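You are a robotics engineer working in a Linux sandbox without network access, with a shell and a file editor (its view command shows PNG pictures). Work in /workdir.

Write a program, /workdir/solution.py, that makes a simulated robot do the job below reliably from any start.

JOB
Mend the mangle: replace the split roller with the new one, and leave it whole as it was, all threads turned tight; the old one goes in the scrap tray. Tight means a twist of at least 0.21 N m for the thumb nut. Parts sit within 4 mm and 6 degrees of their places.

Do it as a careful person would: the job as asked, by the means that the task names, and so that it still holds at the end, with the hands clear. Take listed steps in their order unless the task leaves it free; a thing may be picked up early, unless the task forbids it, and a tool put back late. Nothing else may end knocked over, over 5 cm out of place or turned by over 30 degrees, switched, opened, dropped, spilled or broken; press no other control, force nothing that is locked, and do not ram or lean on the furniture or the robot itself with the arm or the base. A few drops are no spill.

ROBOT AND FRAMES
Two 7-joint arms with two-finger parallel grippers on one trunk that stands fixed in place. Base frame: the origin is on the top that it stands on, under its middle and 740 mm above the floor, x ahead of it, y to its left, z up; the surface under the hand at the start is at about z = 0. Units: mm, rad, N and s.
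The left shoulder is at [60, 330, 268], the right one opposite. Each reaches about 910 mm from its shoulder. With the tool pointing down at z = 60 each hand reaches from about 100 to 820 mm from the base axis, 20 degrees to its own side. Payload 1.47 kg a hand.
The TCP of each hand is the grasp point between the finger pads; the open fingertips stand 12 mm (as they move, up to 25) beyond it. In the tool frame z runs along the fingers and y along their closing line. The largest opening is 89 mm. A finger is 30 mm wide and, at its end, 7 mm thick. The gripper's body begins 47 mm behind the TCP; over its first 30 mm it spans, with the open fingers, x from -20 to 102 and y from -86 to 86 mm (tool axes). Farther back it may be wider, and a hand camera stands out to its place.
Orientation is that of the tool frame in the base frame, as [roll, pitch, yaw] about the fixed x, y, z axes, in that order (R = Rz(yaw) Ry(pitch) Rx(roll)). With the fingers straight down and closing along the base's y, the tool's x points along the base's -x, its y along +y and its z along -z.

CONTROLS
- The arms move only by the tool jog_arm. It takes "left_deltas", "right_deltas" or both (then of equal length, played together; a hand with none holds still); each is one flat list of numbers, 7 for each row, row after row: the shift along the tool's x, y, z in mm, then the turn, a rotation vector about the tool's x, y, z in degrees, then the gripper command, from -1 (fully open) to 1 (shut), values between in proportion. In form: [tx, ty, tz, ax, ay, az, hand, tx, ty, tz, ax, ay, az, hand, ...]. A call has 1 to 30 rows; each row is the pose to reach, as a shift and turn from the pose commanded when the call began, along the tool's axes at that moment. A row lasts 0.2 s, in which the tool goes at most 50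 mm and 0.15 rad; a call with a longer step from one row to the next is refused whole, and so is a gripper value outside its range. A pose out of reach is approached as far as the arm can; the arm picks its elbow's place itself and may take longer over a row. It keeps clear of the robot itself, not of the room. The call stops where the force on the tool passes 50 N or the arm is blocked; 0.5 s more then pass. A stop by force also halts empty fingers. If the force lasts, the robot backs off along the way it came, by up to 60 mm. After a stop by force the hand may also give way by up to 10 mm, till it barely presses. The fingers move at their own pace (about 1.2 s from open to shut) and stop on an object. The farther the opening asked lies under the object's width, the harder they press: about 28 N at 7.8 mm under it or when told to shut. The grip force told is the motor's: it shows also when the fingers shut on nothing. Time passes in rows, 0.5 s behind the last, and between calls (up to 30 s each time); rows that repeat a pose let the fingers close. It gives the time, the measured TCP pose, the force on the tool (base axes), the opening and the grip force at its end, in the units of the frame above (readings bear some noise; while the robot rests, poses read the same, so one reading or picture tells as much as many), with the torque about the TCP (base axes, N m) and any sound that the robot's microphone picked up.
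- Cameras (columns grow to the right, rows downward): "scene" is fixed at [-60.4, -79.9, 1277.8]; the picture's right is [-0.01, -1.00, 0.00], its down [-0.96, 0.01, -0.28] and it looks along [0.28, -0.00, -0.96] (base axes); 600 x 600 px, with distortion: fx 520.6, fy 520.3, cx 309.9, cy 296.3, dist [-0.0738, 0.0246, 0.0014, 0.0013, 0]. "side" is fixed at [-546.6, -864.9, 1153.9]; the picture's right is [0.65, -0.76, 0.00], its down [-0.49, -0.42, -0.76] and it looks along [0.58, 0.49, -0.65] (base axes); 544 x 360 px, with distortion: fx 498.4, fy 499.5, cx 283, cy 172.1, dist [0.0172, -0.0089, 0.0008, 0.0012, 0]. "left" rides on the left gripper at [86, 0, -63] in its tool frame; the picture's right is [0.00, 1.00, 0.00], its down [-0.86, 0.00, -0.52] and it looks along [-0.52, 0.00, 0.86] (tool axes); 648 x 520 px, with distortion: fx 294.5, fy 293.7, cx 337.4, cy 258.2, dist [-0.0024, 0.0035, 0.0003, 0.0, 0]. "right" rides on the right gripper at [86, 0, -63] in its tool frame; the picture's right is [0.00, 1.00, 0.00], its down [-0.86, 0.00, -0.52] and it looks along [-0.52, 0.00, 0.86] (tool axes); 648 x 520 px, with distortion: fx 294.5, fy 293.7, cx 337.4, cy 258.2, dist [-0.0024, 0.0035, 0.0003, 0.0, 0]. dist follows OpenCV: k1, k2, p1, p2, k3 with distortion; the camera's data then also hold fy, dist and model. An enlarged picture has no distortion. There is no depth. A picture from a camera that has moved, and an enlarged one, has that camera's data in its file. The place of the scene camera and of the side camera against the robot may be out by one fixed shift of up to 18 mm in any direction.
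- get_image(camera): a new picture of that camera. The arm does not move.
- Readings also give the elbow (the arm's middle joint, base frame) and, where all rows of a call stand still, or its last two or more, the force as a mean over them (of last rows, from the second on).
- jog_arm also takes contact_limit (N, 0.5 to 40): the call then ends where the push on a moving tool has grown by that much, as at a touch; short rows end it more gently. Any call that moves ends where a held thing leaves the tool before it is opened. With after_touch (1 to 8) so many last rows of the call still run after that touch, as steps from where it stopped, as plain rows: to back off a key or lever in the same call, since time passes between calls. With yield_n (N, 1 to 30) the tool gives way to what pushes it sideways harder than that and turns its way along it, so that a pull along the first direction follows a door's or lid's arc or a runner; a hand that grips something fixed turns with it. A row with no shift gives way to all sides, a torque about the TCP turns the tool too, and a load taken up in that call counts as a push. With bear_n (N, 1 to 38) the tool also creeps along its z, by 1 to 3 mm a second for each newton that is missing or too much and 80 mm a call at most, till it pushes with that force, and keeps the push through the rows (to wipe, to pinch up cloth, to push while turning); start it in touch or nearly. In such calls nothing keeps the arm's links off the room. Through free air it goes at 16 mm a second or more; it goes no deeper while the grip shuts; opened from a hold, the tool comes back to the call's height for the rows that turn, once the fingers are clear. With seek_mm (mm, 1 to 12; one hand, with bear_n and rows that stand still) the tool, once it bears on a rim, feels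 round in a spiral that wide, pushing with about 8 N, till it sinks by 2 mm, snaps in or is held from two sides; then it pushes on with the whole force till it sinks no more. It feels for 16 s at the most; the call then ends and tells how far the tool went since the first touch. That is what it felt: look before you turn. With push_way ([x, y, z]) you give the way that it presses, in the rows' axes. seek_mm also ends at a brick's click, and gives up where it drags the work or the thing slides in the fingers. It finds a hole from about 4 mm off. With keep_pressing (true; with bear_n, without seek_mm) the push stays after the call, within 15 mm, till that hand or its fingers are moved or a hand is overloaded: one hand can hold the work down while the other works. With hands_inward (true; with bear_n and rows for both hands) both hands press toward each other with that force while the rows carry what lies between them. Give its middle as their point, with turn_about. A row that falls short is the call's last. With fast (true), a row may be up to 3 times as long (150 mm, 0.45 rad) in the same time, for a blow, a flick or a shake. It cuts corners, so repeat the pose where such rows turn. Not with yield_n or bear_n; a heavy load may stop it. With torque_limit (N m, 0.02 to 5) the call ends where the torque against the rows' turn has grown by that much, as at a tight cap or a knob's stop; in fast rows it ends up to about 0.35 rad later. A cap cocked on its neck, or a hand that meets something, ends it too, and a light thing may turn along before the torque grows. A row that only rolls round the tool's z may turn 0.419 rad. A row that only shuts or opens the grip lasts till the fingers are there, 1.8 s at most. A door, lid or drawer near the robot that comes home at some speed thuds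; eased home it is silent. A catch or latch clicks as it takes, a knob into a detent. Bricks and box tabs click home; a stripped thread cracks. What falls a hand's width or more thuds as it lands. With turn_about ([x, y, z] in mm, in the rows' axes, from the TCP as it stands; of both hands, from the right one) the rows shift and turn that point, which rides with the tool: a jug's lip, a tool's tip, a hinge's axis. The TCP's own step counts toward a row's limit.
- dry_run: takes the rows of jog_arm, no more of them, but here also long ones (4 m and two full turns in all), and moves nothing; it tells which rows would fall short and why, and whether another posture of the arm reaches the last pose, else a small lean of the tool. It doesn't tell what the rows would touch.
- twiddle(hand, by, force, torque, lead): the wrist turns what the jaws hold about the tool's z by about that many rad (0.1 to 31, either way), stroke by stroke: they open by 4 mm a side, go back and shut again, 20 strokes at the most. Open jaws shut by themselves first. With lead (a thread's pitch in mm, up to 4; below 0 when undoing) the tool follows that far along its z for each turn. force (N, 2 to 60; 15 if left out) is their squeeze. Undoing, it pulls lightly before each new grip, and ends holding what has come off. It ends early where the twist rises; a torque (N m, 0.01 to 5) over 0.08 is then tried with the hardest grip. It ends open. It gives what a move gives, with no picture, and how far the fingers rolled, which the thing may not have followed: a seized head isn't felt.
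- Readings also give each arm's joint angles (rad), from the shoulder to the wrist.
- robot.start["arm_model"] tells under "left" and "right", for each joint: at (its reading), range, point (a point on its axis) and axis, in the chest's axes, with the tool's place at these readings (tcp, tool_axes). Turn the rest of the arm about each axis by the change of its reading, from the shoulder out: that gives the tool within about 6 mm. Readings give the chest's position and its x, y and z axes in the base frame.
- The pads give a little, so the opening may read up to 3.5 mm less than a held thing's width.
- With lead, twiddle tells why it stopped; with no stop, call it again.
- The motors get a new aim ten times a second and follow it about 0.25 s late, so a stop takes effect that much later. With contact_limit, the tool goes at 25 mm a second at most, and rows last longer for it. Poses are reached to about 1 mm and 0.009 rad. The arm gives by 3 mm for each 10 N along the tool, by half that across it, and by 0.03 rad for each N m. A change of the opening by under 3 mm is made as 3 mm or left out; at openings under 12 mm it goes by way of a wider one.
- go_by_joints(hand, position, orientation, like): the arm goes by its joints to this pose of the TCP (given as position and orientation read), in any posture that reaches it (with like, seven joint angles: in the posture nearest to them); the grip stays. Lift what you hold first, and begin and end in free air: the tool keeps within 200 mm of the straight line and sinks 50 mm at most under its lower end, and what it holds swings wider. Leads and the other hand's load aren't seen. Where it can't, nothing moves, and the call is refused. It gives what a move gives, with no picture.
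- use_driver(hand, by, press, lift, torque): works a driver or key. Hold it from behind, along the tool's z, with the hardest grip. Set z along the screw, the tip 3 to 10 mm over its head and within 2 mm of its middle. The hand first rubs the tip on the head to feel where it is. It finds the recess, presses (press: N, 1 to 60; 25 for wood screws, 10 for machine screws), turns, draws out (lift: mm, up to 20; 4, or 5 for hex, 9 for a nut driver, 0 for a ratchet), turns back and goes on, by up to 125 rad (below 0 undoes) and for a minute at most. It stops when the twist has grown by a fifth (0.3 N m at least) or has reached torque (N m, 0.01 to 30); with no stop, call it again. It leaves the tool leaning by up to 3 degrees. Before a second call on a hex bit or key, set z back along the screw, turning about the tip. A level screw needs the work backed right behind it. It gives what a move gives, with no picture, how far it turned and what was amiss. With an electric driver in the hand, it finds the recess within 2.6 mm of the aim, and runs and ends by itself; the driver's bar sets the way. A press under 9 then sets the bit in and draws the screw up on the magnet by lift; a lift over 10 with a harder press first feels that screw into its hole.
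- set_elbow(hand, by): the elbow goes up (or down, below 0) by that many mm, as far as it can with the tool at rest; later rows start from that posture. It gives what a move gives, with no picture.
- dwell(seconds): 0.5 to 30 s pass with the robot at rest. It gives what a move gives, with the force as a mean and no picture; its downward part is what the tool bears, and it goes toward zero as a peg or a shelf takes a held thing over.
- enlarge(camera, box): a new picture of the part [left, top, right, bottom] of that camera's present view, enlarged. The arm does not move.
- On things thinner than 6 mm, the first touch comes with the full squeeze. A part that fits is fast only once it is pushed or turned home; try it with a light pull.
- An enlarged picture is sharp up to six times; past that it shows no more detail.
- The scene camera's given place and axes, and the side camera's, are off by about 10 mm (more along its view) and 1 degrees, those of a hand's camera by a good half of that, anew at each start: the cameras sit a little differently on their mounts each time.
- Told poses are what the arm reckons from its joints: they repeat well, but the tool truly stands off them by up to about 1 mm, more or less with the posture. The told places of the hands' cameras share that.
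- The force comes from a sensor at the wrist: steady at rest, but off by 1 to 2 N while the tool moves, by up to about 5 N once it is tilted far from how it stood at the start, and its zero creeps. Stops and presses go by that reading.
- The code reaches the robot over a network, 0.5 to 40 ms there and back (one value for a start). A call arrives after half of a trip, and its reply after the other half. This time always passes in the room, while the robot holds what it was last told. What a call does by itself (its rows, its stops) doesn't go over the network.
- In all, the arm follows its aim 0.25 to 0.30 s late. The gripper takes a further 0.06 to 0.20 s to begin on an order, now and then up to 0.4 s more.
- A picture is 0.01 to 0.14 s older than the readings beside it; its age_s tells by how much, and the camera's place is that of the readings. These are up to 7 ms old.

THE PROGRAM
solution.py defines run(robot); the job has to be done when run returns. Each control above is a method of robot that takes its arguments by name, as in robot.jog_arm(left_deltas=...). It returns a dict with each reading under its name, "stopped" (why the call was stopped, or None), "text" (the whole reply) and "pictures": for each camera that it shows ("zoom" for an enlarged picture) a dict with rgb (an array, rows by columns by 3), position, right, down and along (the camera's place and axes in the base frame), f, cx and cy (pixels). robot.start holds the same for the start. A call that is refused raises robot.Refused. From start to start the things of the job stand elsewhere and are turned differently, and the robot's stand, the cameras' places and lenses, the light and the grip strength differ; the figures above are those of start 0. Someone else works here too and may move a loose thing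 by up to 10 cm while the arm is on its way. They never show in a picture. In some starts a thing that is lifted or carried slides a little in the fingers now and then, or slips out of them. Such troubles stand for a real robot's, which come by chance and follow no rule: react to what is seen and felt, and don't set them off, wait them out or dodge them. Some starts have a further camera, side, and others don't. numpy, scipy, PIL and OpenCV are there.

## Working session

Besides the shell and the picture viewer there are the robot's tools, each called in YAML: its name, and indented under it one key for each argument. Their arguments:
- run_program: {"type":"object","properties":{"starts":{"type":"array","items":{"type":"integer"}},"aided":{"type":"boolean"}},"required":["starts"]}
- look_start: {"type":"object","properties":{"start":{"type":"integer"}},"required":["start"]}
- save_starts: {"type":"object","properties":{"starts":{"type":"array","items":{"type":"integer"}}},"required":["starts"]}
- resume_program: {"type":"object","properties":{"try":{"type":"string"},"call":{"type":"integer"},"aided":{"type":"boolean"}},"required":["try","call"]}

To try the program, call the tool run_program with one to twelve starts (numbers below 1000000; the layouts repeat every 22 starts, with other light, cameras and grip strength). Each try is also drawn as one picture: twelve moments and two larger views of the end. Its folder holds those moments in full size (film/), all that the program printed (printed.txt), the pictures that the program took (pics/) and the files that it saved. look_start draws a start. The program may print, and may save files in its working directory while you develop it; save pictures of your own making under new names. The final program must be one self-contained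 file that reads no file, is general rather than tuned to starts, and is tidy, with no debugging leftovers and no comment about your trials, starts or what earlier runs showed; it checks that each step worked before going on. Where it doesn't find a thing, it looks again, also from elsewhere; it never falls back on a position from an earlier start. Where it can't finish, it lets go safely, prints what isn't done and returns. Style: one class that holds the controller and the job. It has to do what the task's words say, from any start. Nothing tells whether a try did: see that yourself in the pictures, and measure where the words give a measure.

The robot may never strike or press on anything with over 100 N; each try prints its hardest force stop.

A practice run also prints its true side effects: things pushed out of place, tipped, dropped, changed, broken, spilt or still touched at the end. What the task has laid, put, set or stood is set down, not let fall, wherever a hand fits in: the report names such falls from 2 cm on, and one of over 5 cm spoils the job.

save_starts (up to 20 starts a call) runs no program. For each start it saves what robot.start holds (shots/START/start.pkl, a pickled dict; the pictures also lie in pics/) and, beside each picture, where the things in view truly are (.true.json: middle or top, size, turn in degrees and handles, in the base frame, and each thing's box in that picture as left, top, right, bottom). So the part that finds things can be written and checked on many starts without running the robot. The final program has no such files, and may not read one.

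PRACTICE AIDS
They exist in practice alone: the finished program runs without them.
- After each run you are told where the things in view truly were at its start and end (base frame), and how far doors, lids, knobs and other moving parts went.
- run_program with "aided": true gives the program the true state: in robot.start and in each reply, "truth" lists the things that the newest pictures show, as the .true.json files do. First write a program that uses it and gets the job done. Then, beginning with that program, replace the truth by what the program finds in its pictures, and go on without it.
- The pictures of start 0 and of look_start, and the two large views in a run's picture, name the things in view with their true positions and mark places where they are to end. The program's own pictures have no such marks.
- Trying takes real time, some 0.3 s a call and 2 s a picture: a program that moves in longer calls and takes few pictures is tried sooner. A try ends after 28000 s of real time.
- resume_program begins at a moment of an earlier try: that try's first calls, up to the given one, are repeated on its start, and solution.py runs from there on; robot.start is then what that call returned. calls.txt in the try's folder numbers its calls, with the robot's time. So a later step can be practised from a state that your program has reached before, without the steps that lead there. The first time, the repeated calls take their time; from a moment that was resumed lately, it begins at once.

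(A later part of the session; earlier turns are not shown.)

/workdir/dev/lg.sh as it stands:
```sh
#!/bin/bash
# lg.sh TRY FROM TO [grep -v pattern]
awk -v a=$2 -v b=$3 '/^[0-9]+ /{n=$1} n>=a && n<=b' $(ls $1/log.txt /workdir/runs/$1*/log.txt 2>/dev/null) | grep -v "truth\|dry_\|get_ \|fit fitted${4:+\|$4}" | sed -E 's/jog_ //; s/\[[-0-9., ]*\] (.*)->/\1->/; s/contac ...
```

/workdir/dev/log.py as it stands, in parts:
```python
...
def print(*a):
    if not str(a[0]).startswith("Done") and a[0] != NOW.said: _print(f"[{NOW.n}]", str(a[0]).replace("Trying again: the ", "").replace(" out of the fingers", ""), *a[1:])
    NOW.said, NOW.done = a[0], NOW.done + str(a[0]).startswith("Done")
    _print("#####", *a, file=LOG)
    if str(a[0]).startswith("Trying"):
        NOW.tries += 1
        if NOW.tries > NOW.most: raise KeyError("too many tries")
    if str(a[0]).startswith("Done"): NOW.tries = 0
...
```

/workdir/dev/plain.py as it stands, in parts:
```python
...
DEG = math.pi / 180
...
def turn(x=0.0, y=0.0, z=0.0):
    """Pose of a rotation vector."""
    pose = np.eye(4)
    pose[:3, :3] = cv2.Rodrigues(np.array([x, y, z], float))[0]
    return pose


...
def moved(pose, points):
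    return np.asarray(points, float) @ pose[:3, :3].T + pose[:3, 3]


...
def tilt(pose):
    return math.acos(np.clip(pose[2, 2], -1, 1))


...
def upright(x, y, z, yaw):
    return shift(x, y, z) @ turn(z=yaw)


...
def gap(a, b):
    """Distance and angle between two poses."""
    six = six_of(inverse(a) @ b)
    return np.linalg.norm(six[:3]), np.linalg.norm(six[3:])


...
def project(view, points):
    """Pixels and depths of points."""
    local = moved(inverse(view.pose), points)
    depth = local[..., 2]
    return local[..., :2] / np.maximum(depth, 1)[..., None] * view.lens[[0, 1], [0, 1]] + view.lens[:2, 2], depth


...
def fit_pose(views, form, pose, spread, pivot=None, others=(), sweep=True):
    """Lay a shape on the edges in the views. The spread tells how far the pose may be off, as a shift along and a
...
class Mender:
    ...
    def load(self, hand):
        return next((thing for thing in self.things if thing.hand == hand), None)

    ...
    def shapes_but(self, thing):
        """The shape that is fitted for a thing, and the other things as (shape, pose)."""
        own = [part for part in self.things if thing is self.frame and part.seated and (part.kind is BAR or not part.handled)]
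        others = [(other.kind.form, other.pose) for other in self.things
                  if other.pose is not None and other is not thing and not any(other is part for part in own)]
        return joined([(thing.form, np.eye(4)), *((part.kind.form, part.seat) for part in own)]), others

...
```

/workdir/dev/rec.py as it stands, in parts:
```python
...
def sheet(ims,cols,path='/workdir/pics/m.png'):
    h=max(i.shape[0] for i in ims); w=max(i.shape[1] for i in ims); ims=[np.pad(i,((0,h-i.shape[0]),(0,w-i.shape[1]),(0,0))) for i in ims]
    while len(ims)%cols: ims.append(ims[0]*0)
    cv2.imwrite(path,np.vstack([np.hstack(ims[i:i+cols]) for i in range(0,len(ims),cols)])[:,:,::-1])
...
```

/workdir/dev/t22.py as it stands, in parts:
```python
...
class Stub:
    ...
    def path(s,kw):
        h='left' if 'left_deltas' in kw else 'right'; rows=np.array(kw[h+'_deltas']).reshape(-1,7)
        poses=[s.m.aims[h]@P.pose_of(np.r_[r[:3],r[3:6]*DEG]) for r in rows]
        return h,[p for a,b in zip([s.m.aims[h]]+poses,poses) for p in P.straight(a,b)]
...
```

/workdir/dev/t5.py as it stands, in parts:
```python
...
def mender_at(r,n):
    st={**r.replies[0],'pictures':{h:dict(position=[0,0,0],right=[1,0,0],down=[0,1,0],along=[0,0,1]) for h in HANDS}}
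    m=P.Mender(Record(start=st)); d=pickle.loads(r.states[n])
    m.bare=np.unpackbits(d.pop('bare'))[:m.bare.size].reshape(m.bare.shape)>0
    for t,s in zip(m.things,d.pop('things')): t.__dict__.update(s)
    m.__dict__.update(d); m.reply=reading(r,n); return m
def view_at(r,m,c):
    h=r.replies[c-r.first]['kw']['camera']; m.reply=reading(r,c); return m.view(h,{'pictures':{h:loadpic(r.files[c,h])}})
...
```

```bash
cd /workdir; grep -n "#####" runs/038_start110/log.txt | cut -c1-120; W=175 dev/lg.sh 038_start110 185 285 | head -130
```

```text
78:##### Done: take off the first thumb nut.
111:##### Done: take off the second thumb nut.
139:##### PASSED
140:##### FLIPPED ON PURPOSE
153:##### Done: take off the top bar.
176:##### Done: take off the leaf spring.
198:##### Done: take off the first bearing block.
220:##### Done: take off the second bearing block.
248:##### Done: scrap the split roller.
281:##### Done: put in the new roller.
322:##### Done: put back the second bearing block.
352:##### Done: put back the first bearing block.
553:##### Trying again: the leaf spring won't go into its seat.
743:##### Trying again: the leaf spring won't go into its seat.
964:##### Trying again: the leaf spring won't go into its seat.
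1156:##### Trying again: the leaf spring won't go into its seat.
1159:##### Trying again: the left hand finds no way with the leaf spring.
1160:##### Trying again: the left hand finds no way with the leaf spring.
1195:##### ABORT KeyError: 'too many tries'
1196:##### steps 10/14 cpu 50
185 t397 L step_aside>go 7r -> [250.0,580.0,450.1] (-0.0 0.0 100.0) F[-0.8,0.6,-0.3] T[-0.08,-0.12,-0.01] w55.9 
187 t400 R approach>go 14r -> [360.6,-400.6,124.7] (-0.0 -0.3 0.2) F[0.2,-0.2,-0.1] T[0.02,0.01,0.0] w55.6 
 find new roller True 150 [188] (300.5 -399.9 34.2 | -0.0 0.1 -0.1) was (300.3 -400.8 32.5 | -0.0 -0.0 0.0) shares [0.78,0.46]
190 t402 R take>move 3r -> [301.2,-400.0,93.8] (-0.0 -0.3 0.1) F[0.3,-0.3,0.2] T[0.05,0.05,0.01] w55.6 
191 t404 R take>move 10r {'cl': 5} -> [301.2,-400.4,46.2] (-0.0 0.1 0.1) F[0.5,-0.2,0.1] T[0.04,0.06,0.02] w55.6 
 fit has_stayed ROLLER [192] (300.3 -399.9 34.0 | -0.0 -0.1 -0.0) moved [-0.16 -0.02 -0.25] [-0. -0.22 0.05] share 0.96 n 106
193 t406 R take>grip 1r -> [301.3,-400.2,46.1] (-0.0 0.0 0.1) F[0.35,-0.01,0.52] T[0.02,-0.24,-0.02] w43.5 
194 t408 R rise>move 4r -> [300.6,-399.8,106.3] (-0.0 0.1 0.1) F[0.2,-0.3,-5.5] T[0.04,0.02,0.01] w43.5 
196 t412 R carry>go 18r -> [224.3,79.8,287.3] (-0.1 0.1 93.6) F[0.4,-0.2,-5.4] T[0.04,0.05,0.0] w43.5 
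 fit measure_load ROLLER [197] (224.3 79.4 275.2 | -0.1 0.1 93.5) moved [-0.32 0.08 -0.15] [-0. -0.01 -0.08] share 0.97 n 106
 fit measure_load ROLLER [197] (224.3 78.6 275.1 | -0.1 0.1 93.5) moved [-1.17 0.08 -0.19] [-0. -0.05 -0.08] share 0.96 n 105
 fit measure_load ROLLER [197] (224.3 78.6 275.1 | -0.1 0.1 93.5) moved [-1.2 0.08 -0.2 ] [-0. -0.06 -0.08] share 0.96 n 104
 fit measure_mangle FRAME [197] (149.8 39.9 -0.2 | -0.4 -0.2 93.9) moved [ 0.3 0.98 -0.13] [-0.37 -0.16 0.24] share 0.80 n 288
 mangle (150.6 39.6 -0.1 | -0.0 -0.0 93.7) seen True mount [0.61 0.86 0.59] [-0.52 -0.25 0.65]
198 t414 R feel_in>move 2r -> [151.3,39.4,287.4] (-0.2 0.1 93.5) F[0.5,-0.2,-5.8] T[0.05,0.08,0.01] w43.5 
199 t415 R feel_in>move 5r -> [151.5,40.0,222.7] (-0.1 0.1 93.5) F[0.4,-0.4,-5.7] T[0.06,0.06,0.01] w43.5 
200 t421 R feel_in>lower 30r {'cl': 4} -> [150.5,39.5,140.9] (-0.1 0.0 93.6) F[0.8,0.3,-6.0] T[0.1,0.07,0.06] w43.5 STOP 29
201 t423 R withdraw>grip 1r -> [150.5,39.6,141.1] (-0.1 0.0 93.6) F[0.34,-0.31,-1.26] T[0.06,0.05,0.0] w55.9 
202 t424 R withdraw>move 3r -> [150.5,39.3,221.6] (-0.2 -0.1 93.6) F[0.4,-0.1,0.0] T[0.0,0.08,0.01] w55.9 
 fit measure_mangle FRAME [203] (151.2 40.3 -0.0 | -0.1 -0.2 93.6) moved [ 0.65 -0.66 0.03] [-0.08 -0.23 -0.06] share 0.97 n 424
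 mangle (150.7 39.7 -0.1 | -0.0 -0.0 93.7) seen True mount [0.56 0.84 0.58] [-0.53 -0.25 0.63]
 fit sits ROLLER [203] (151.1 38.7 128.5 | -0.0 0.1 93.4) moved [-0.88 -0.34 -0.01] [ 0. 0.08 -0.26] share 0.80 n 164
 fit sits ROLLER [203] (151.1 38.8 128.2 | -0.0 0.3 93.4) moved [-0.83 -0.37 -0.3 ] [ 0.01 0.31 -0.27] share 0.79 n 164
##### Done: put in the new roller.
205 t427 R approach>go 13r -> [352.1,-299.0,135.9] (0.4 -0.1 63.8) F[0.3,0.1,-0.3] T[-0.01,0.05,0.01] w41.1 
 find second bearing block True 150 [206] (352.7 -299.7 0.0 | 0.0 0.0 -25.3) was (352.0 -300.0 0.0 | 0.0 0.0 153.7) shares [0.73,0.7,0.59]
208 t431 R approach>go 3r -> [353.6,-299.0,136.1] (0.1 0.4 64.8) F[0.6,-0.1,-0.1] T[0.01,0.09,0.03] w41.1 
 find second bearing block True 150 [209] (353.2 -299.3 0.0 | 0.0 0.0 -25.2) was (352.7 -299.7 0.0 | 0.0 0.0 -25.3) shares [0.76,0.67,0.66]
211 t434 R take>move 2r -> [353.4,-299.0,101.9] (0.1 -0.1 64.8) F[0.3,-0.2,-0.4] T[0.02,0.05,0.01] w41.1 
212 t437 R take>move 10r {'cl': 5} -> [353.5,-299.4,55.8] (0.0 -0.2 64.8) F[0.8,-0.3,-0.2] T[0.04,0.12,0.01] w41.1 
 fit has_stayed BLOCK [213] (352.6 -299.3 -0.3 | -0.1 -0.7 -27.3) moved [-0.5 -0.18 -0.3 ] [-0.08 -0.71 -2.08] share 0.54 n 190
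 find second bearing block True 150 [213] (353.0 -299.2 0.0 | 0.0 0.0 154.1) was (353.2 -299.3 0.0 | 0.0 0.0 -25.2) shares [0.78,0.56,0.54]
214 t440 cpu2.4 R take>grip 1r -> [354.0,-299.1,56.2] (-0.2 0.0 64.8) F[0.56,-0.33,-0.04] T[-0.02,0.05,0.02] w29.2 
215 t442 R rise>move 3r -> [352.7,-299.4,115.9] (-0.1 0.0 64.8) F[0.4,-0.4,-1.7] T[0.06,0.06,0.0] w29.2 
217 t445 R carry>go 11r -> [158.8,-80.6,309.9] (-0.1 0.1 3.9) F[0.5,-0.3,-1.3] T[0.04,0.07,0.0] w29.2 
 fit measure_load BLOCK [218] (158.7 -80.2 253.8 | -0.1 -0.0 -86.0) moved [-0.45 0.04 -0.07] [0.04 0.06 0.07] share 0.62 n 122
 fit measure_load BLOCK [218] (158.5 -80.3 253.3 | 0.6 0.0 -86.0) moved [-0.42 -0.18 -0.64] [0.75 0.12 0.08] share 0.62 n 120
 fit measure_load BLOCK [218] (158.5 -80.3 253.3 | 0.6 0.0 -86.0) moved [-0.42 -0.19 -0.65] [0.74 0.12 0.08] share 0.62 n 120
 fit measure_mangle FRAME [218] (150.9 40.2 -0.2 | -0.1 -0.1 93.5) moved [ 0.49 -0.23 -0.18] [-0.05 -0.11 -0.21] share 0.81 n 483
 mangle (150.8 39.7 -0.1 | -0.0 -0.0 93.7) seen True mount [0.52 0.84 0.6 ] [-0.53 -0.23 0.63]
219 t446 R feel_in>move 1r -> [158.4,-80.6,310.0] (-0.1 0.1 4.0) F[0.3,-0.5,-1.3] T[0.08,0.03,0.01] w29.2 
220 t448 R feel_in>move 4r -> [158.7,-80.0,260.6] (-0.1 0.0 3.5) F[0.5,-0.2,-1.1] T[0.04,0.09,0.02] w29.2 
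221 t452 R feel_in>lower 27r {'cl': 4} -> [158.8,-80.6,197.7] (-0.2 0.1 3.5) F[0.3,-0.5,0.0] T[-0.02,0.05,0.02] w29.2 STOP 22
222 t453 R feel_in>move 1r -> [158.7,-80.9,198.2] (-0.2 0.1 3.5) F[0.1,-0.3,-1.4] T[0.05,0.04,0.02] w29.2 
223 t455 R feel_in>lower 9r {'cl': 8} -> [159.2,-80.8,197.4] (-0.1 0.0 3.5) F[-0.2,-0.9,-0.3] T[-0.01,0.05,0.02] w29.2 STOP 5 
224 t456 R feel_in>move 1r -> [158.2,-79.2,198.4] (-1.7 0.1 3.5) F[0.8,-0.3,-1.6] T[0.03,0.01,0.01] w29.2 
225 t457 R feel_in>lower 9r {'cl': 8} -> [158.3,-79.3,197.4] (-1.7 0.1 3.5) F[0.1,-0.1,-1.2] T[0.01,0.02,0.01] w29.2 STOP 4 
226 t458 R feel_in>move 1r -> [158.1,-79.6,198.3] (-2.0 -0.3 3.6) F[0.1,2.2,-1.6] T[0.05,0.07,0.05] w29.2 
227 t460 R feel_in>lower 9r {'cl': 8} -> [158.9,-79.8,190.6] (-1.8 -0.3 3.6) F[-0.1,0.5,0.7] T[0.04,0.02,0.03] w29.2 STOP 9 
228 t461 R withdraw>grip 1r -> [158.9,-79.7,190.5] (-2.3 -0.3 3.6) F[0.3,-0.01,0.08] T[-0.01,0.08,0.01] w40.8 
229 t462 R withdraw>move 3r -> [158.3,-77.3,270.5] (-2.3 -0.3 3.6) F[0.3,-0.2,0.1] T[0.01,0.06,0.0] w40.8 
 fit measure_mangle FRAME [230] (150.8 40.1 0.0 | 0.1 -0.1 93.6) moved [ 0.42 -0.08 0.08] [ 0.12 -0.04 -0.07] share 0.76 n 422
 mangle (150.8 39.7 -0.1 | -0.0 -0.0 93.7) seen True mount [0.53 0.87 0.62] [-0.53 -0.23 0.63]
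 fit sits BLOCK [230] (158.1 -79.3 133.5 | 0.0 -0.1 -86.2) moved [-0.83 -0.36 -0.35] [ 0.01 -0.13 0.12] share 0.63 n 134
 fit sits BLOCK [230] (158.5 -82.1 134.5 | 0.2 -3.7 -87.2) moved [ 2.03 -0.17 0.62] [ 0.12 -3.77 -0.83] share 0.80 n 115
##### Done: put back the second bearing block.
232 t466 R approach>go 11r -> [352.4,35.3,134.7] (-0.3 0.2 3.6) F[0.3,0.0,0.2] T[0.0,0.04,0.01] w40.8 
 find first bearing block True 150 [233] (350.7 36.5 0.0 | 0.0 0.0 93.3) was (352.0 36.0 0.0 | 0.0 0.0 93.6) shares [0.83,0.82,0.68]
235 t467 R take>move 2r -> [349.4,36.7,101.6] (-0.2 0.2 3.1) F[0.3,-0.1,0.0] T[0.02,0.05,0.01] w40.8 
236 t470 R take>move 10r {'cl': 5} -> [350.5,36.1,56.2] (-0.2 0.2 3.1) F[0.9,0.2,-0.3] T[-0.03,0.13,0.01] w40.8 
 fit has_stayed BLOCK [237] (350.2 36.3 -0.4 | 0.0 0.3 93.5) moved [-0.15 0.54 -0.36] [0.04 0.31 0.2 ] share 0.83 n 190
238 t471 R take>grip 1r -> [350.5,36.2,56.4] (-0.2 0.1 3.1) F[0.7,0.01,-0.16] T[0.02,0.11,0.01] w29.2 
239 t472 R rise>move 3r -> [350.6,35.7,116.7] (-0.2 0.2 3.0) F[0.5,0.0,-1.4] T[-0.01,0.08,0.0] w29.2 
241 t475 R carry>go 9r -> [142.1,159.1,309.4] (-0.1 -0.1 3.9) F[0.5,-0.4,-1.4] T[0.06,0.08,0.0] w29.2 
 fit measure_load BLOCK [242] (141.9 158.9 252.9 | -0.1 0.1 94.0) moved [-0.1 0.31 -0.53] [-0.03 0.02 0.08] share 0.66 n 119
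 fit measure_load BLOCK [242] (141.6 159.0 252.2 | -0.9 0.1 93.9) moved [ 0.01 0.61 -1.21] [-0.75 -0.01 0.02] share 0.72 n 120
 fit measure_load BLOCK [242] (141.6 159.0 252.2 | -0.8 0.1 93.9) moved [-0.02 0.6 -1.19] [-0.73 -0.01 0.02] share 0.71 n 120
 fit measure_mangle FRAME [242] (151.6 39.8 0.4 | 0.0 0.0 93.8) moved [-0. -0.76 0.42] [0.03 0.05 0.08] share 0.75 n 442
 mangle (150.9 39.7 -0.1 | -0.0 -0.0 93.6) seen True mount [0.65 0.9 0.68] [-0.53 -0.26 0.67]
243 t476 R feel_in>move 1r -> [143.6,160.1,310.1] (-0.1 -0.1 3.9) F[0.3,-0.4,-1.5] T[0.06,0.05,-0.02] w29.2 
244 t478 R feel_in>move 4r -> [143.9,159.1,261.4] (0.3 -0.1 3.4) F[0.3,-0.3,-1.4] T[0.05,0.06,0.0] w29.2 
245 t484 R feel_in>lower 27r {'cl': 4} -> [143.4,159.7,190.6] (0.3 -0.1 3.4) F[0.6,-0.3,0.5] T[0.01,0.11,0.0] w29.2 STOP 27
246 t485 R withdraw>grip 1r -> [143.4,159.6,190.6] (0.3 -0.1 3.4) F[0.56,-0.06,0.17] T[0.0,0.12,0.01] w40.8 
247 t486 R withdraw>move 3r -> [143.3,159.2,270.5] (0.3 -0.1 3.4) F[0.4,0.0,-0.2] T[-0.02,0.05,-0.01] w40.8 
 fit measure_mangle FRAME [248] (151.1 40.1 0.2 | 0.1 -0.0 93.7) moved [ 0.3 -0.13 0.26] [ 0.16 -0.02 0.09] share 0.74 n 417
 mangle (151.0 39.8 -0.1 | -0.0 -0.0 93.6) seen True mount [0.7 0.94 0.69] [-0.53 -0.26 0.68]
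 fit sits BLOCK [248] (142.9 160.2 133.5 | -0.0 -0.0 93.5) moved [ 0.74 0.35 -0.5 ] [-0. -0.01 -0.14] share 0.75 n 114
 fit sits BLOCK [248] (142.9 161.1 133.2 | -0.2 -1.1 91.6) moved [ 1.68 0.36 -0.81] [-0.17 -1.11 -2.03] share 0.80 n 115
##### Done: put back the first bearing block.
250 t490 R approach>go 14r -> [354.9,-194.6,112.8] (0.0 0.4 34.0) F[0.4,-0.1,0.1] T[0.01,0.08,0.0] w26.9 
 find leaf spring True 150 [251] (303.8 -228.6 0.0 | 0.0 -0.0 33.7) was (304.0 -228.0 0.0 | 0.0 0.0 33.7) shares [0.85,0.39]
253 t491 R take>move 3r -> [304.0,-229.2,69.1] (-0.1 0.3 33.9) F[0.6,0.5,0.1] T[-0.08,0.1,0.0] w26.9 
254 t494 R take>move 8r {'cl': 5} -> [304.6,-228.8,31.6] (-0.2 0.3 33.9) F[0.3,-0.2,0.0] T[0.03,0.05,0.0] w26.9 
 fit has_stayed SPRING [255] (303.4 -228.9 -0.7 | 0.3 -0.1 33.7) moved [-0.5 0.06 -0.72] [ 0.29 -0.06 0.01] share 0.82 n 219
256 t495 R take>grip 1r -> [304.8,-228.8,31.6] (-0.2 0.2 33.9) F[0.4,-0.22,0.08] T[-0.1,0.22,0.02] w14.8 
257 t496 R rise>move 4r -> [304.4,-228.9,91.2] (-0.2 0.2 34.0) F[0.3,-0.3,-1.6] T[0.04,0.03,0.0] w14.8 
259 t500 R carry>go 12r -> [222.9,80.3,285.0] (0.0 -0.1 93.6) F[0.4,0.1,-1.3] T[-0.02,0.07,0.0] w14.8 
 fit measure_load SPRING [260] (222.9 80.1 253.3 | 0.2 -0.4 93.4) moved [-0.22 0.03 -0.74] [ 0.12 -0.33 -0.17] share 0.92 n 183
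 fit measure_load SPRING [260] (222.9 79.8 253.1 | 0.2 -0.7 93.4) moved [-0.6 0.06 -0.88] [ 0.19 -0.56 -0.17] share 0.92 n 184
 fit measure_load SPRING [260] (222.9 79.8 253.1 | 0.2 -0.7 93.4) moved [-0.61 0.06 -0.88] [ 0.19 -0.55 -0.17] share 0.92 n 184
 fit measure_mangle FRAME [260] (150.1 40.1 -0.7 | 0.4 -0.2 93.6) moved [ 0.38 0.85 -0.63] [ 0.39 -0.16 -0.01] share 0.93 n 320
 mangle (151.0 39.8 -0.1 | -0.0 -0.0 93.6) seen True mount [0.67 0.86 0.64] [-0.55 -0.26 0.69]
261 t501 R feel_in>move 2r -> [151.7,39.5,285.5] (-0.3 0.5 93.8) F[0.4,0.1,-1.3] T[-0.02,0.07,0.0] w14.8 
262 t503 R feel_in>move 4r -> [150.6,40.0,236.4] (-0.3 0.3 93.8) F[-0.1,0.6,-1.6] T[-0.07,0.01,0.0] w14.8 
263 t506 R feel_in>lower 14r {'cl': 4} -> [150.6,40.8,213.7] (-0.2 0.7 93.8) F[0.5,0.1,0.1] T[0.02,0.12,0.02] w14.8 STOP 11
264 t506 R feel_in>move 1r -> [151.0,39.3,215.0] (0.1 0.2 93.8) F[0.3,0.1,-0.5] T[-0.11,0.1,-0.02] w14.8 
265 t508 R feel_in>lower 7r {'cl': 8} -> [151.6,40.6,214.1] (-0.1 0.3 93.8) F[0.4,-0.2,0.5] T[-0.03,0.07,0.0] w14.8 STOP 5 
266 t509 R feel_in>move 1r -> [151.4,40.2,214.7] (-0.1 0.0 93.8) F[0.8,-0.2,-0.6] T[-0.06,0.11,0.01] w14.8 
267 t510 R feel_in>lower 7r {'cl': 8} -> [151.4,41.3,214.0] (-0.1 0.2 93.7) F[0.3,-0.1,0.2] T[-0.19,0.05,0.0] w14.8 STOP 5 
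268 t511 R feel_in>move 1r -> [151.1,39.6,214.3] (-0.1 0.0 93.8) F[0.4,0.2,-1.5] T[-0.04,0.08,0.01] w14.8 
269 t513 R feel_in>lower 7r {'cl': 8} -> [151.3,41.0,213.9] (-0.1 0.1 93.7) F[-0.1,-0.3,0.7] T[-0.1,0.02,0.0] w14.8 STOP 5 
270 t514 R feel_in>move 1r -> [151.2,39.6,214.3] (-0.1 0.2 93.7) F[0.4,-0.3,-1.2] T[0.03,0.07,0.0] w14.8 
271 t515 R feel_in>lower 7r {'cl': 8} -> [151.1,41.4,213.9] (-0.1 0.1 93.7) F[0.1,-0.3,0.3] T[0.04,0.04,-0.01] w14.8 STOP 6 
272 t516 R feel_in>move 1r -> [151.4,40.5,214.8] (-0.0 0.5 93.8) F[-0.7,0.1,-1.3] T[0.03,0.08,-0.03] w14.8 
273 t517 R feel_in>lower 7r {'cl': 8} -> [151.6,41.0,213.7] (-0.1 0.2 93.8) F[0.0,-0.3,0.8] T[-0.02,0.06,0.01] w14.8 STOP 5 
274 t519 R rise>move 6r {'cl': 9.35} -> [151.4,39.8,239.2] (-0.0 0.7 93.7) F[0.2,-0.2,-1.2] T[0.02,0.03,0.0] w14.8 
275 t520 R rise>move 2r -> [151.2,40.4,285.0] (-0.0 0.7 93.7) F[0.3,0.0,-1.3] T[-0.02,0.04,-0.01] w14.8 
277 t522 R carry>go 4r -> [223.6,80.3,286.2] (-0.0 0.7 93.8) F[0.2,-0.3,-1.5] T[0.03,0.02,0.0] w14.8 
 fit measure_load SPRING [278] (223.6 79.7 254.7 | -0.0 0.9 93.7) moved [-0.24 0.03 -0.49] [-0.01 0.24 -0.13] share 0.86 n 185
 fit measure_load SPRING [278] (223.7 79.3 254.7 | -0.0 2.1 93.7) moved [-0.63 0.02 -0.55] [-0.01 1.45 -0.13] share 0.93 n 183
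 fit measure_load SPRING [278] (223.6 80.0 255.0 | -0.1 2.2 93.7) moved [ 0.11 0.02 -0.22] [-0.02 1.5 -0.13] share 0.93 n 181
 fit measure_mangle FRAME [278] (150.2 40.3 -0.6 | 0.4 -0.2 93.7) moved [ 0.55 0.75 -0.52] [ 0.43 -0.18 0.05] share 0.94 n 326
 mangle (151.0 39.8 -0.1 | -0.0 -0.0 93.6) seen True mount [0.63 0.79 0.6 ] [-0.56 -0.25 0.69]
279 t524 R feel_in>move 2r -> [150.5,40.3,285.1] (-0.3 -0.1 93.8) F[0.4,0.0,-1.3] T[-0.01,0.09,0.0] w14.8 
280 t525 R feel_in>move 4r -> [150.9,39.5,236.2] (-0.3 0.0 93.8) F[0.5,-0.2,-1.4] T[0.01,0.09,0.01] w14.8 
281 t528 R feel_in>lower 14r {'cl': 4} -> [151.2,40.0,213.7] (-0.3 0.1 93.8) F[0.4,0.1,0.2] T[-0.17,0.08,-0.01] w14.8 STOP 12
282 t529 R feel_in>move 1r -> [151.3,39.4,215.4] (0.1 -0.6 93.8) F[0.3,-0.3,-0.6] T[-0.05,0.01,0.02] w14.8 
283 t530 R feel_in>lower 7r {'cl': 8} -> [151.2,40.6,213.9] (0.1 -0.5 93.8) F[0.4,-0.2,0.8] T[-0.14,0.05,0.01] w14.8 STOP 6 
284 t531 R feel_in>move 1r -> [151.2,40.3,214.2] (0.1 -0.4 93.8) F[0.3,0.0,-1.3] T[-0.01,0.05,0.01] w14.8 
285 t533 R feel_in>lower 7r {'cl': 8} -> [151.2,41.3,213.6] (0.1 -0.5 93.8) F[0.6,-0.7,0.3] T[0.07,0.04,0.01] w14.8 STOP 5 
```

```bash
cd /workdir; cat > /tmp/c6.py <<'E'
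import sys; sys.path.insert(0,'/workdir/dev')
from t22 import *
r=load('038_start110'); ims=[]
for c,pose,spread in ((206,P.upright(352.7,-299.7,0,153.7*DEG),[3,3,0,0,0,0.25]),(213,P.upright(353,-299.2,0,154*DEG),[3,3,0,0,0,0.25]),(218,P.upright(158.7,-80.2,253.8,94*DEG),[1.5,1.5,0.6,0.006,0.004,0.006]),(230,P.upright(158.1,-79.3,133.8,94*DEG),P.SEAT_SPREAD)):
    m=mender_at(r,c); v=view_at(r,m,c); part=m.things[9]; others=m.shapes_but(part)[1]
    fs=[P.fit_pose([v],part.form,p,spread,others=others) for p in (pose,pose@P.turn(z=math.pi))]
    a,b=fs; apart=np.linalg.norm(a.places[:,None]-b.places,axis=2)>2.5; own,oth=a.hits[apart.all(1)],b.hits[apart.all(0)]
    print(c,'true %.2f %d/%d  twin %.2f %d/%d'%(a.share,own.sum(),len(own),b.share,oth.sum(),len(oth)))
    q,d=P.project(v,P.moved(pose,(0,0,30))); S=300; k=S/2/(40*v.lens[0,0]/d); A=np.array([[k,0,S/2-k*q[0]],[0,k,S/2-k*q[1]]])
    im=cv2.warpAffine(v.rgb,A,(S,S),flags=cv2.INTER_CUBIC); ims.append(im)
    for f in fs:
        j=im.copy()
        for px,h in zip(f.places[:,:2],f.hits): cv2.circle(j,tuple(np.rint(A[:,:2]@px+A[:,2]).astype(int)),1,(0,255,0) if h else (255,0,0),-1)
        ims.append(j)
sheet(ims,3)
E
python3 /tmp/c6.py
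```

```text
206 true 0.58 11/15  twin 0.70 0/15
213 true 0.78 35/53  twin 0.55 7/54
218 true 0.68 7/13  twin 0.61 0/13
230 true 0.74 16/27  twin 0.65 0/9
```

View /workdir/pics/m.png

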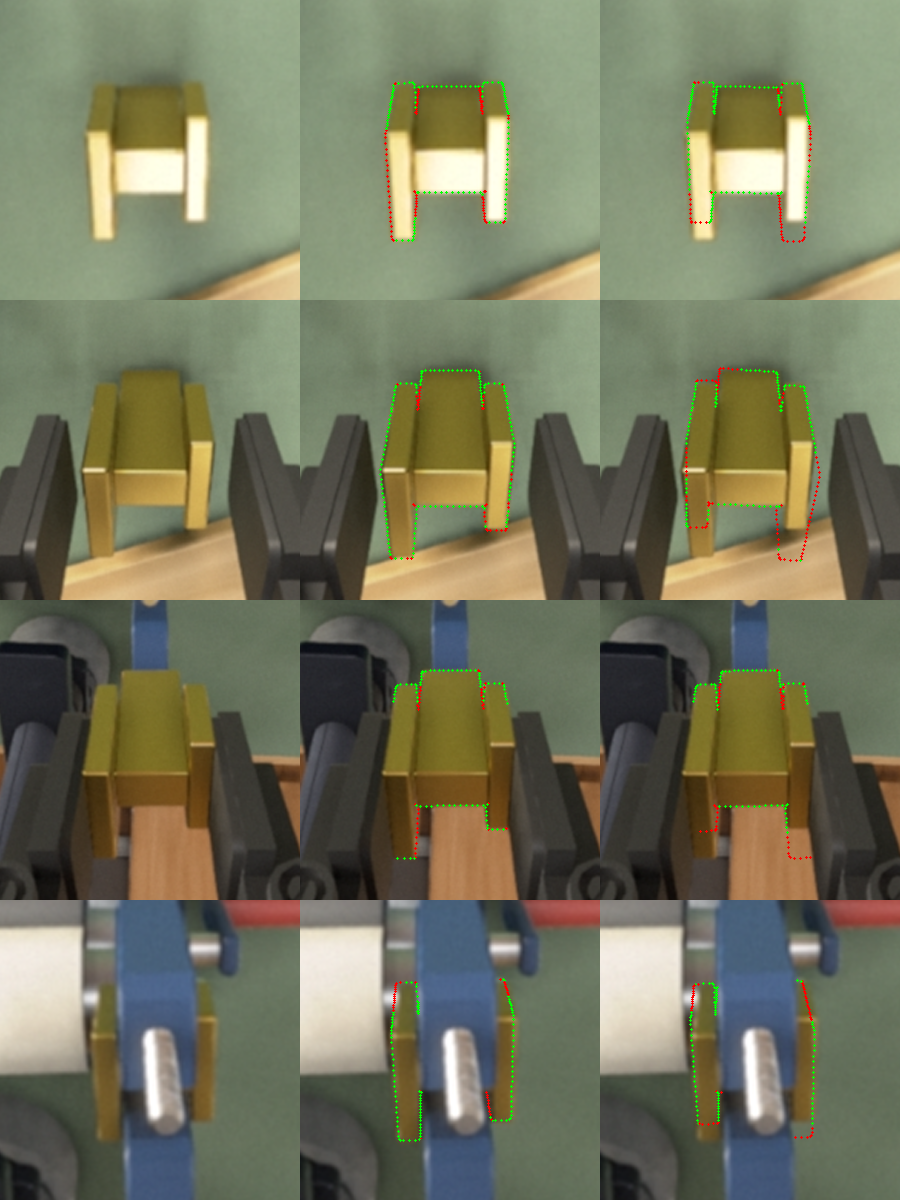

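```bash
cd /workdir; cat > /tmp/c7.py <<'E'
import sys,glob; sys.path.insert(0,'/workdir/dev')
from t22 import *
rows=[]
for d in sorted(sum((glob.glob('/workdir/runs/%s_*'%k) for k in ('033','037','038')),[])):
    run=d.split('/')[-1]
    try: r=load(run)
    except Exception: continue
    seen=set(); out=[]
    for f in r.fits:
        if f['name']=='BLOCK' and f['who'] in('measure_load','sits') and f['views'][0][0] not in seen:
            c=f['views'][0][0]; seen.add(c); m=mender_at(r,c); v=view_at(r,m,c); v.pose=f['views'][0][2]
            part=min(m.things[8:10],key=lambda t:P.gap(t.pose,f['pose'])[0]); others=m.shapes_but(part)[1]
            a,b=(P.fit_pose([v],part.form,p,f['spread'],f['pivot'],others) for p in (f['guess']@P.turn(z=math.pi),f['guess']))
            if not len(a.hits) or not len(b.hits): continue
            apart=np.linalg.norm(a.places[:,None]-b.places,axis=2)>2.5; own,oth=a.hits[apart.all(1)],b.hits[apart.all(0)]
            rows.append(((own.sum()+.6)/(len(own)+4)-(oth.sum()+.6)/(len(oth)+4),run,c,f['who'],'%d/%d %d/%d'%(own.sum(),len(own),oth.sum(),len(oth)),'%.2f %.2f'%(a.share,b.share),'tilt %.0f'%(P.tilt(f['pose'])/DEG)))
rows.sort(reverse=True); print(len(rows))
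for x in rows[:16]: print('%.2f'%x[0],*x[1:])
for who in('measure_load','sits'): print(who,np.percentile([x[0] for x in rows if x[3]==who],[5,25,50,75,90]).round(2))
E
python3 /tmp/c7.py
```

```text
182
0.78 033_start140 331 measure_load 49/53 0/3 0.78 0.92 tilt 0
0.46 038_start110 230 sits 15/27 0/9 0.75 0.63 tilt 0
0.36 038_start110 218 measure_load 7/13 1/14 0.67 0.62 tilt 0
0.30 033_start141 125 measure_load 15/24 7/26 0.46 0.59 tilt 0
0.20 033_start142 486 sits 48/90 23/71 0.40 0.27 tilt 0
0.16 033_start146 266 measure_load 21/36 14/34 0.69 0.65 tilt 0
0.10 033_start142 374 sits 7/39 2/31 0.32 0.24 tilt 0
0.09 037_start155 289 sits 27/38 9/13 0.72 0.87 tilt 0
0.08 033_start142 315 sits 7/38 3/32 0.32 0.27 tilt 0
0.06 033_start142 429 sits 5/38 2/31 0.30 0.29 tilt 0
0.01 033_start142 258 sits 0/9 0/15 0.29 0.31 tilt 0
0.00 033_start138 326 measure_load 4/4 4/4 0.82 0.79 tilt 90
-0.02 037_start151 219 measure_load 3/15 3/13 0.77 0.77 tilt 0
-0.05 037_start148 310 sits 14/23 10/14 0.82 0.84 tilt 0
-0.12 037_start155 279 measure_load 5/12 7/12 0.71 0.78 tilt 0
-0.13 037_start152 215 sits 13/24 13/18 0.74 0.83 tilt 0
measure_load [-0.76 -0.72 -0.59 -0.42 -0.27]
sits [-0.75 -0.56 -0.46 -0.21  0.03]
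```

```bash
cd /workdir; sed -i "s/a,b=(P.fit_pose(\[v\],part.form,p,f\['spread'\],f\['pivot'\],others) for p in (f\['guess'\]@P.turn(z=math.pi),f\['guess'\]))/a,b=(P.fit_pose([v],part.form,p,[0]*6,None,others,False) for p in (f['pose']@P.turn(z=math.pi),f['pose']))/" /tmp/c7.py; python3 /tmp/c7.py; W=170 dev/lg.sh 033_start140 322 345
```

```text
182
0.66 033_start140 331 measure_load 44/56 0/3 0.82 0.92 tilt 0
0.36 038_start110 230 sits 7/15 0/10 0.47 0.61 tilt 0
0.31 038_start110 218 measure_load 6/15 0/13 0.67 0.63 tilt 0
0.29 033_start146 266 measure_load 25/36 13/35 0.73 0.58 tilt 0
0.24 033_start142 258 sits 4/13 0/13 0.35 0.32 tilt 0
0.12 033_start142 429 sits 6/36 1/32 0.32 0.27 tilt 0
0.07 033_start142 486 sits 5/36 2/32 0.29 0.26 tilt 0
0.07 033_start142 374 sits 5/36 2/32 0.29 0.25 tilt 0
0.07 033_start142 315 sits 6/36 3/33 0.32 0.28 tilt 0
0.06 037_start151 219 measure_load 3/13 2/13 0.77 0.76 tilt 0
-0.03 033_start141 352 measure_load 12/36 6/15 0.50 0.55 tilt 0
-0.09 033_start138 284 sits 5/14 7/15 0.59 0.74 tilt 0
-0.12 033_start145 245 sits 9/12 13/15 0.58 0.74 tilt 0
-0.12 037_start155 279 measure_load 5/12 7/12 0.76 0.78 tilt 0
-0.14 037_start148 304 measure_load 2/19 5/18 0.51 0.55 tilt 0
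-0.19 037_start149 283 measure_load 2/12 5/12 0.66 0.69 tilt 0
measure_load [-0.76 -0.72 -0.59 -0.44 -0.28]
sits [-0.79 -0.66 -0.55 -0.4  -0.04]
322 t585 R take>move 10r {'cl': 5} -> [299.6,-230.9,29.9] (0.0 -55.3 125.0) F[-0.5,-0.3,0.2] T[-0.02,-0.07,-0.08] w40.7 
 fit has_stayed BLOCK [323] (272.0 -190.9 13.4 | -172.6 -89.6 -62.9) moved [-1.04 -0.36 -0.21] [-0.36 -0.42 0.06] share 0.89 n 125
324 t587 R take>grip 1r -> [299.7,-231.0,30.0] (0.0 -55.3 125.0) F[-0.38,-0.1,-0.02] T[0.02,0.0,-0.03] w30.0 
325 t588 R rise>move 4r -> [298.5,-231.0,89.6] (0.1 -55.1 124.9) F[-0.4,0.0,-1.4] T[-0.02,-0.05,-0.05] w30.0 
327 t591 R go>change_posture 8r -> [298.8,-230.2,440.6] (0.2 -55.0 124.8) F[-0.7,-0.4,-1.6] T[0.04,-0.05,-0.1] w30.0 
328 t593 R go_b go>change_posture -> [384.4,-230.4,440.1] (-0.0 34.9 -172.2) F[0.0,0.2,-1.1] T[-0.02,0.01,-0.05] w30.0 
330 t596 R carry>go 10r -> [384.7,-230.4,108.3] (-0.2 35.2 -172.4) F[-0.2,0.1,-1.6] T[-0.01,-0.03,-0.03] w30.0 
 fit measure_load BLOCK [331] (401.7 -227.8 59.6 | -0.2 0.2 -172.3) moved [-1.51 -0.11 -0.28] [-0.05 0.04 -0.01] share 0.92 n 78
 fit measure_load BLOCK [331] (399.6 -228.1 58.2 | -0.2 -6.0 -172.3) moved [ 0.61 -0.1 -1.66] [-0.04 -6.2 -0.01] share 0.97 n 77
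 fit measure_load BLOCK [331] (399.8 -228.1 58.2 | -0.2 -5.6 -172.3) moved [ 0.49 -0.1 -1.59] [-0.04 -5.77 -0.01] share 0.96 n 77
332 t597 R set_down>move 3r -> [384.6,-230.9,61.2] (0.2 35.0 -172.1) F[0.1,0.2,-1.0] T[0.0,0.03,-0.04] w30.0 
333 t599 R set_down>lower 11r {'cl': 3} -> [383.4,-230.2,48.7] (0.1 35.1 -172.2) F[0.2,-0.1,0.3] T[0.02,0.07,0.0] w30.0 STOP 9 
334 t600 R let_go>grip 1r -> [383.5,-230.2,48.7] (0.1 35.1 -172.2) F[0.26,-0.02,0.02] T[-0.03,0.01,-0.04] w41.4 
335 t601 R let_go>move 3r -> [383.4,-230.0,128.9] (0.2 35.0 -172.1) F[0.4,0.1,-0.3] T[-0.01,0.0,-0.03] w41.4 
337 t608 R approach>go 30r -> [396.6,-228.2,136.4] (-0.1 7.7 -21.5) F[0.3,-0.4,-0.1] T[0.03,0.05,-0.01] w41.4 
338 t611 R approach>go 10r -> [400.1,-227.6,135.6] (-0.1 0.2 -82.0) F[0.1,0.1,-0.1] T[-0.02,0.0,0.0] w41.4 
 find second bearing block True 150 [339] (398.2 -228.7 0.0 | 0.0 0.0 8.4) was (400.0 -228.0 0.0 | 0.0 0.0 -172.2) shares [0.8,0.74,0.73]
341 t618 R approach>go 24r -> [398.6,-228.4,135.8] (0.0 0.0 98.6) F[0.4,-0.2,-0.3] T[0.01,0.06,-0.02] w41.4 
 find second bearing block True 150 [342] (398.9 -228.2 0.0 | 0.0 0.0 7.1) was (398.2 -228.7 0.0 | 0.0 0.0 8.4) shares [0.88,0.8,0.73]
344 t622 R take>move 2r -> [399.1,-228.4,102.4] (0.1 0.1 97.0) F[-0.3,-0.4,0.1] T[0.04,-0.03,-0.02] w41.4 
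345 t624 R take>move 10r {'cl': 5} -> [399.0,-228.1,56.3] (0.0 0.1 97.0) F[-0.2,-0.4,0.2] T[0.03,-0.05,-0.02] w41.4 
```

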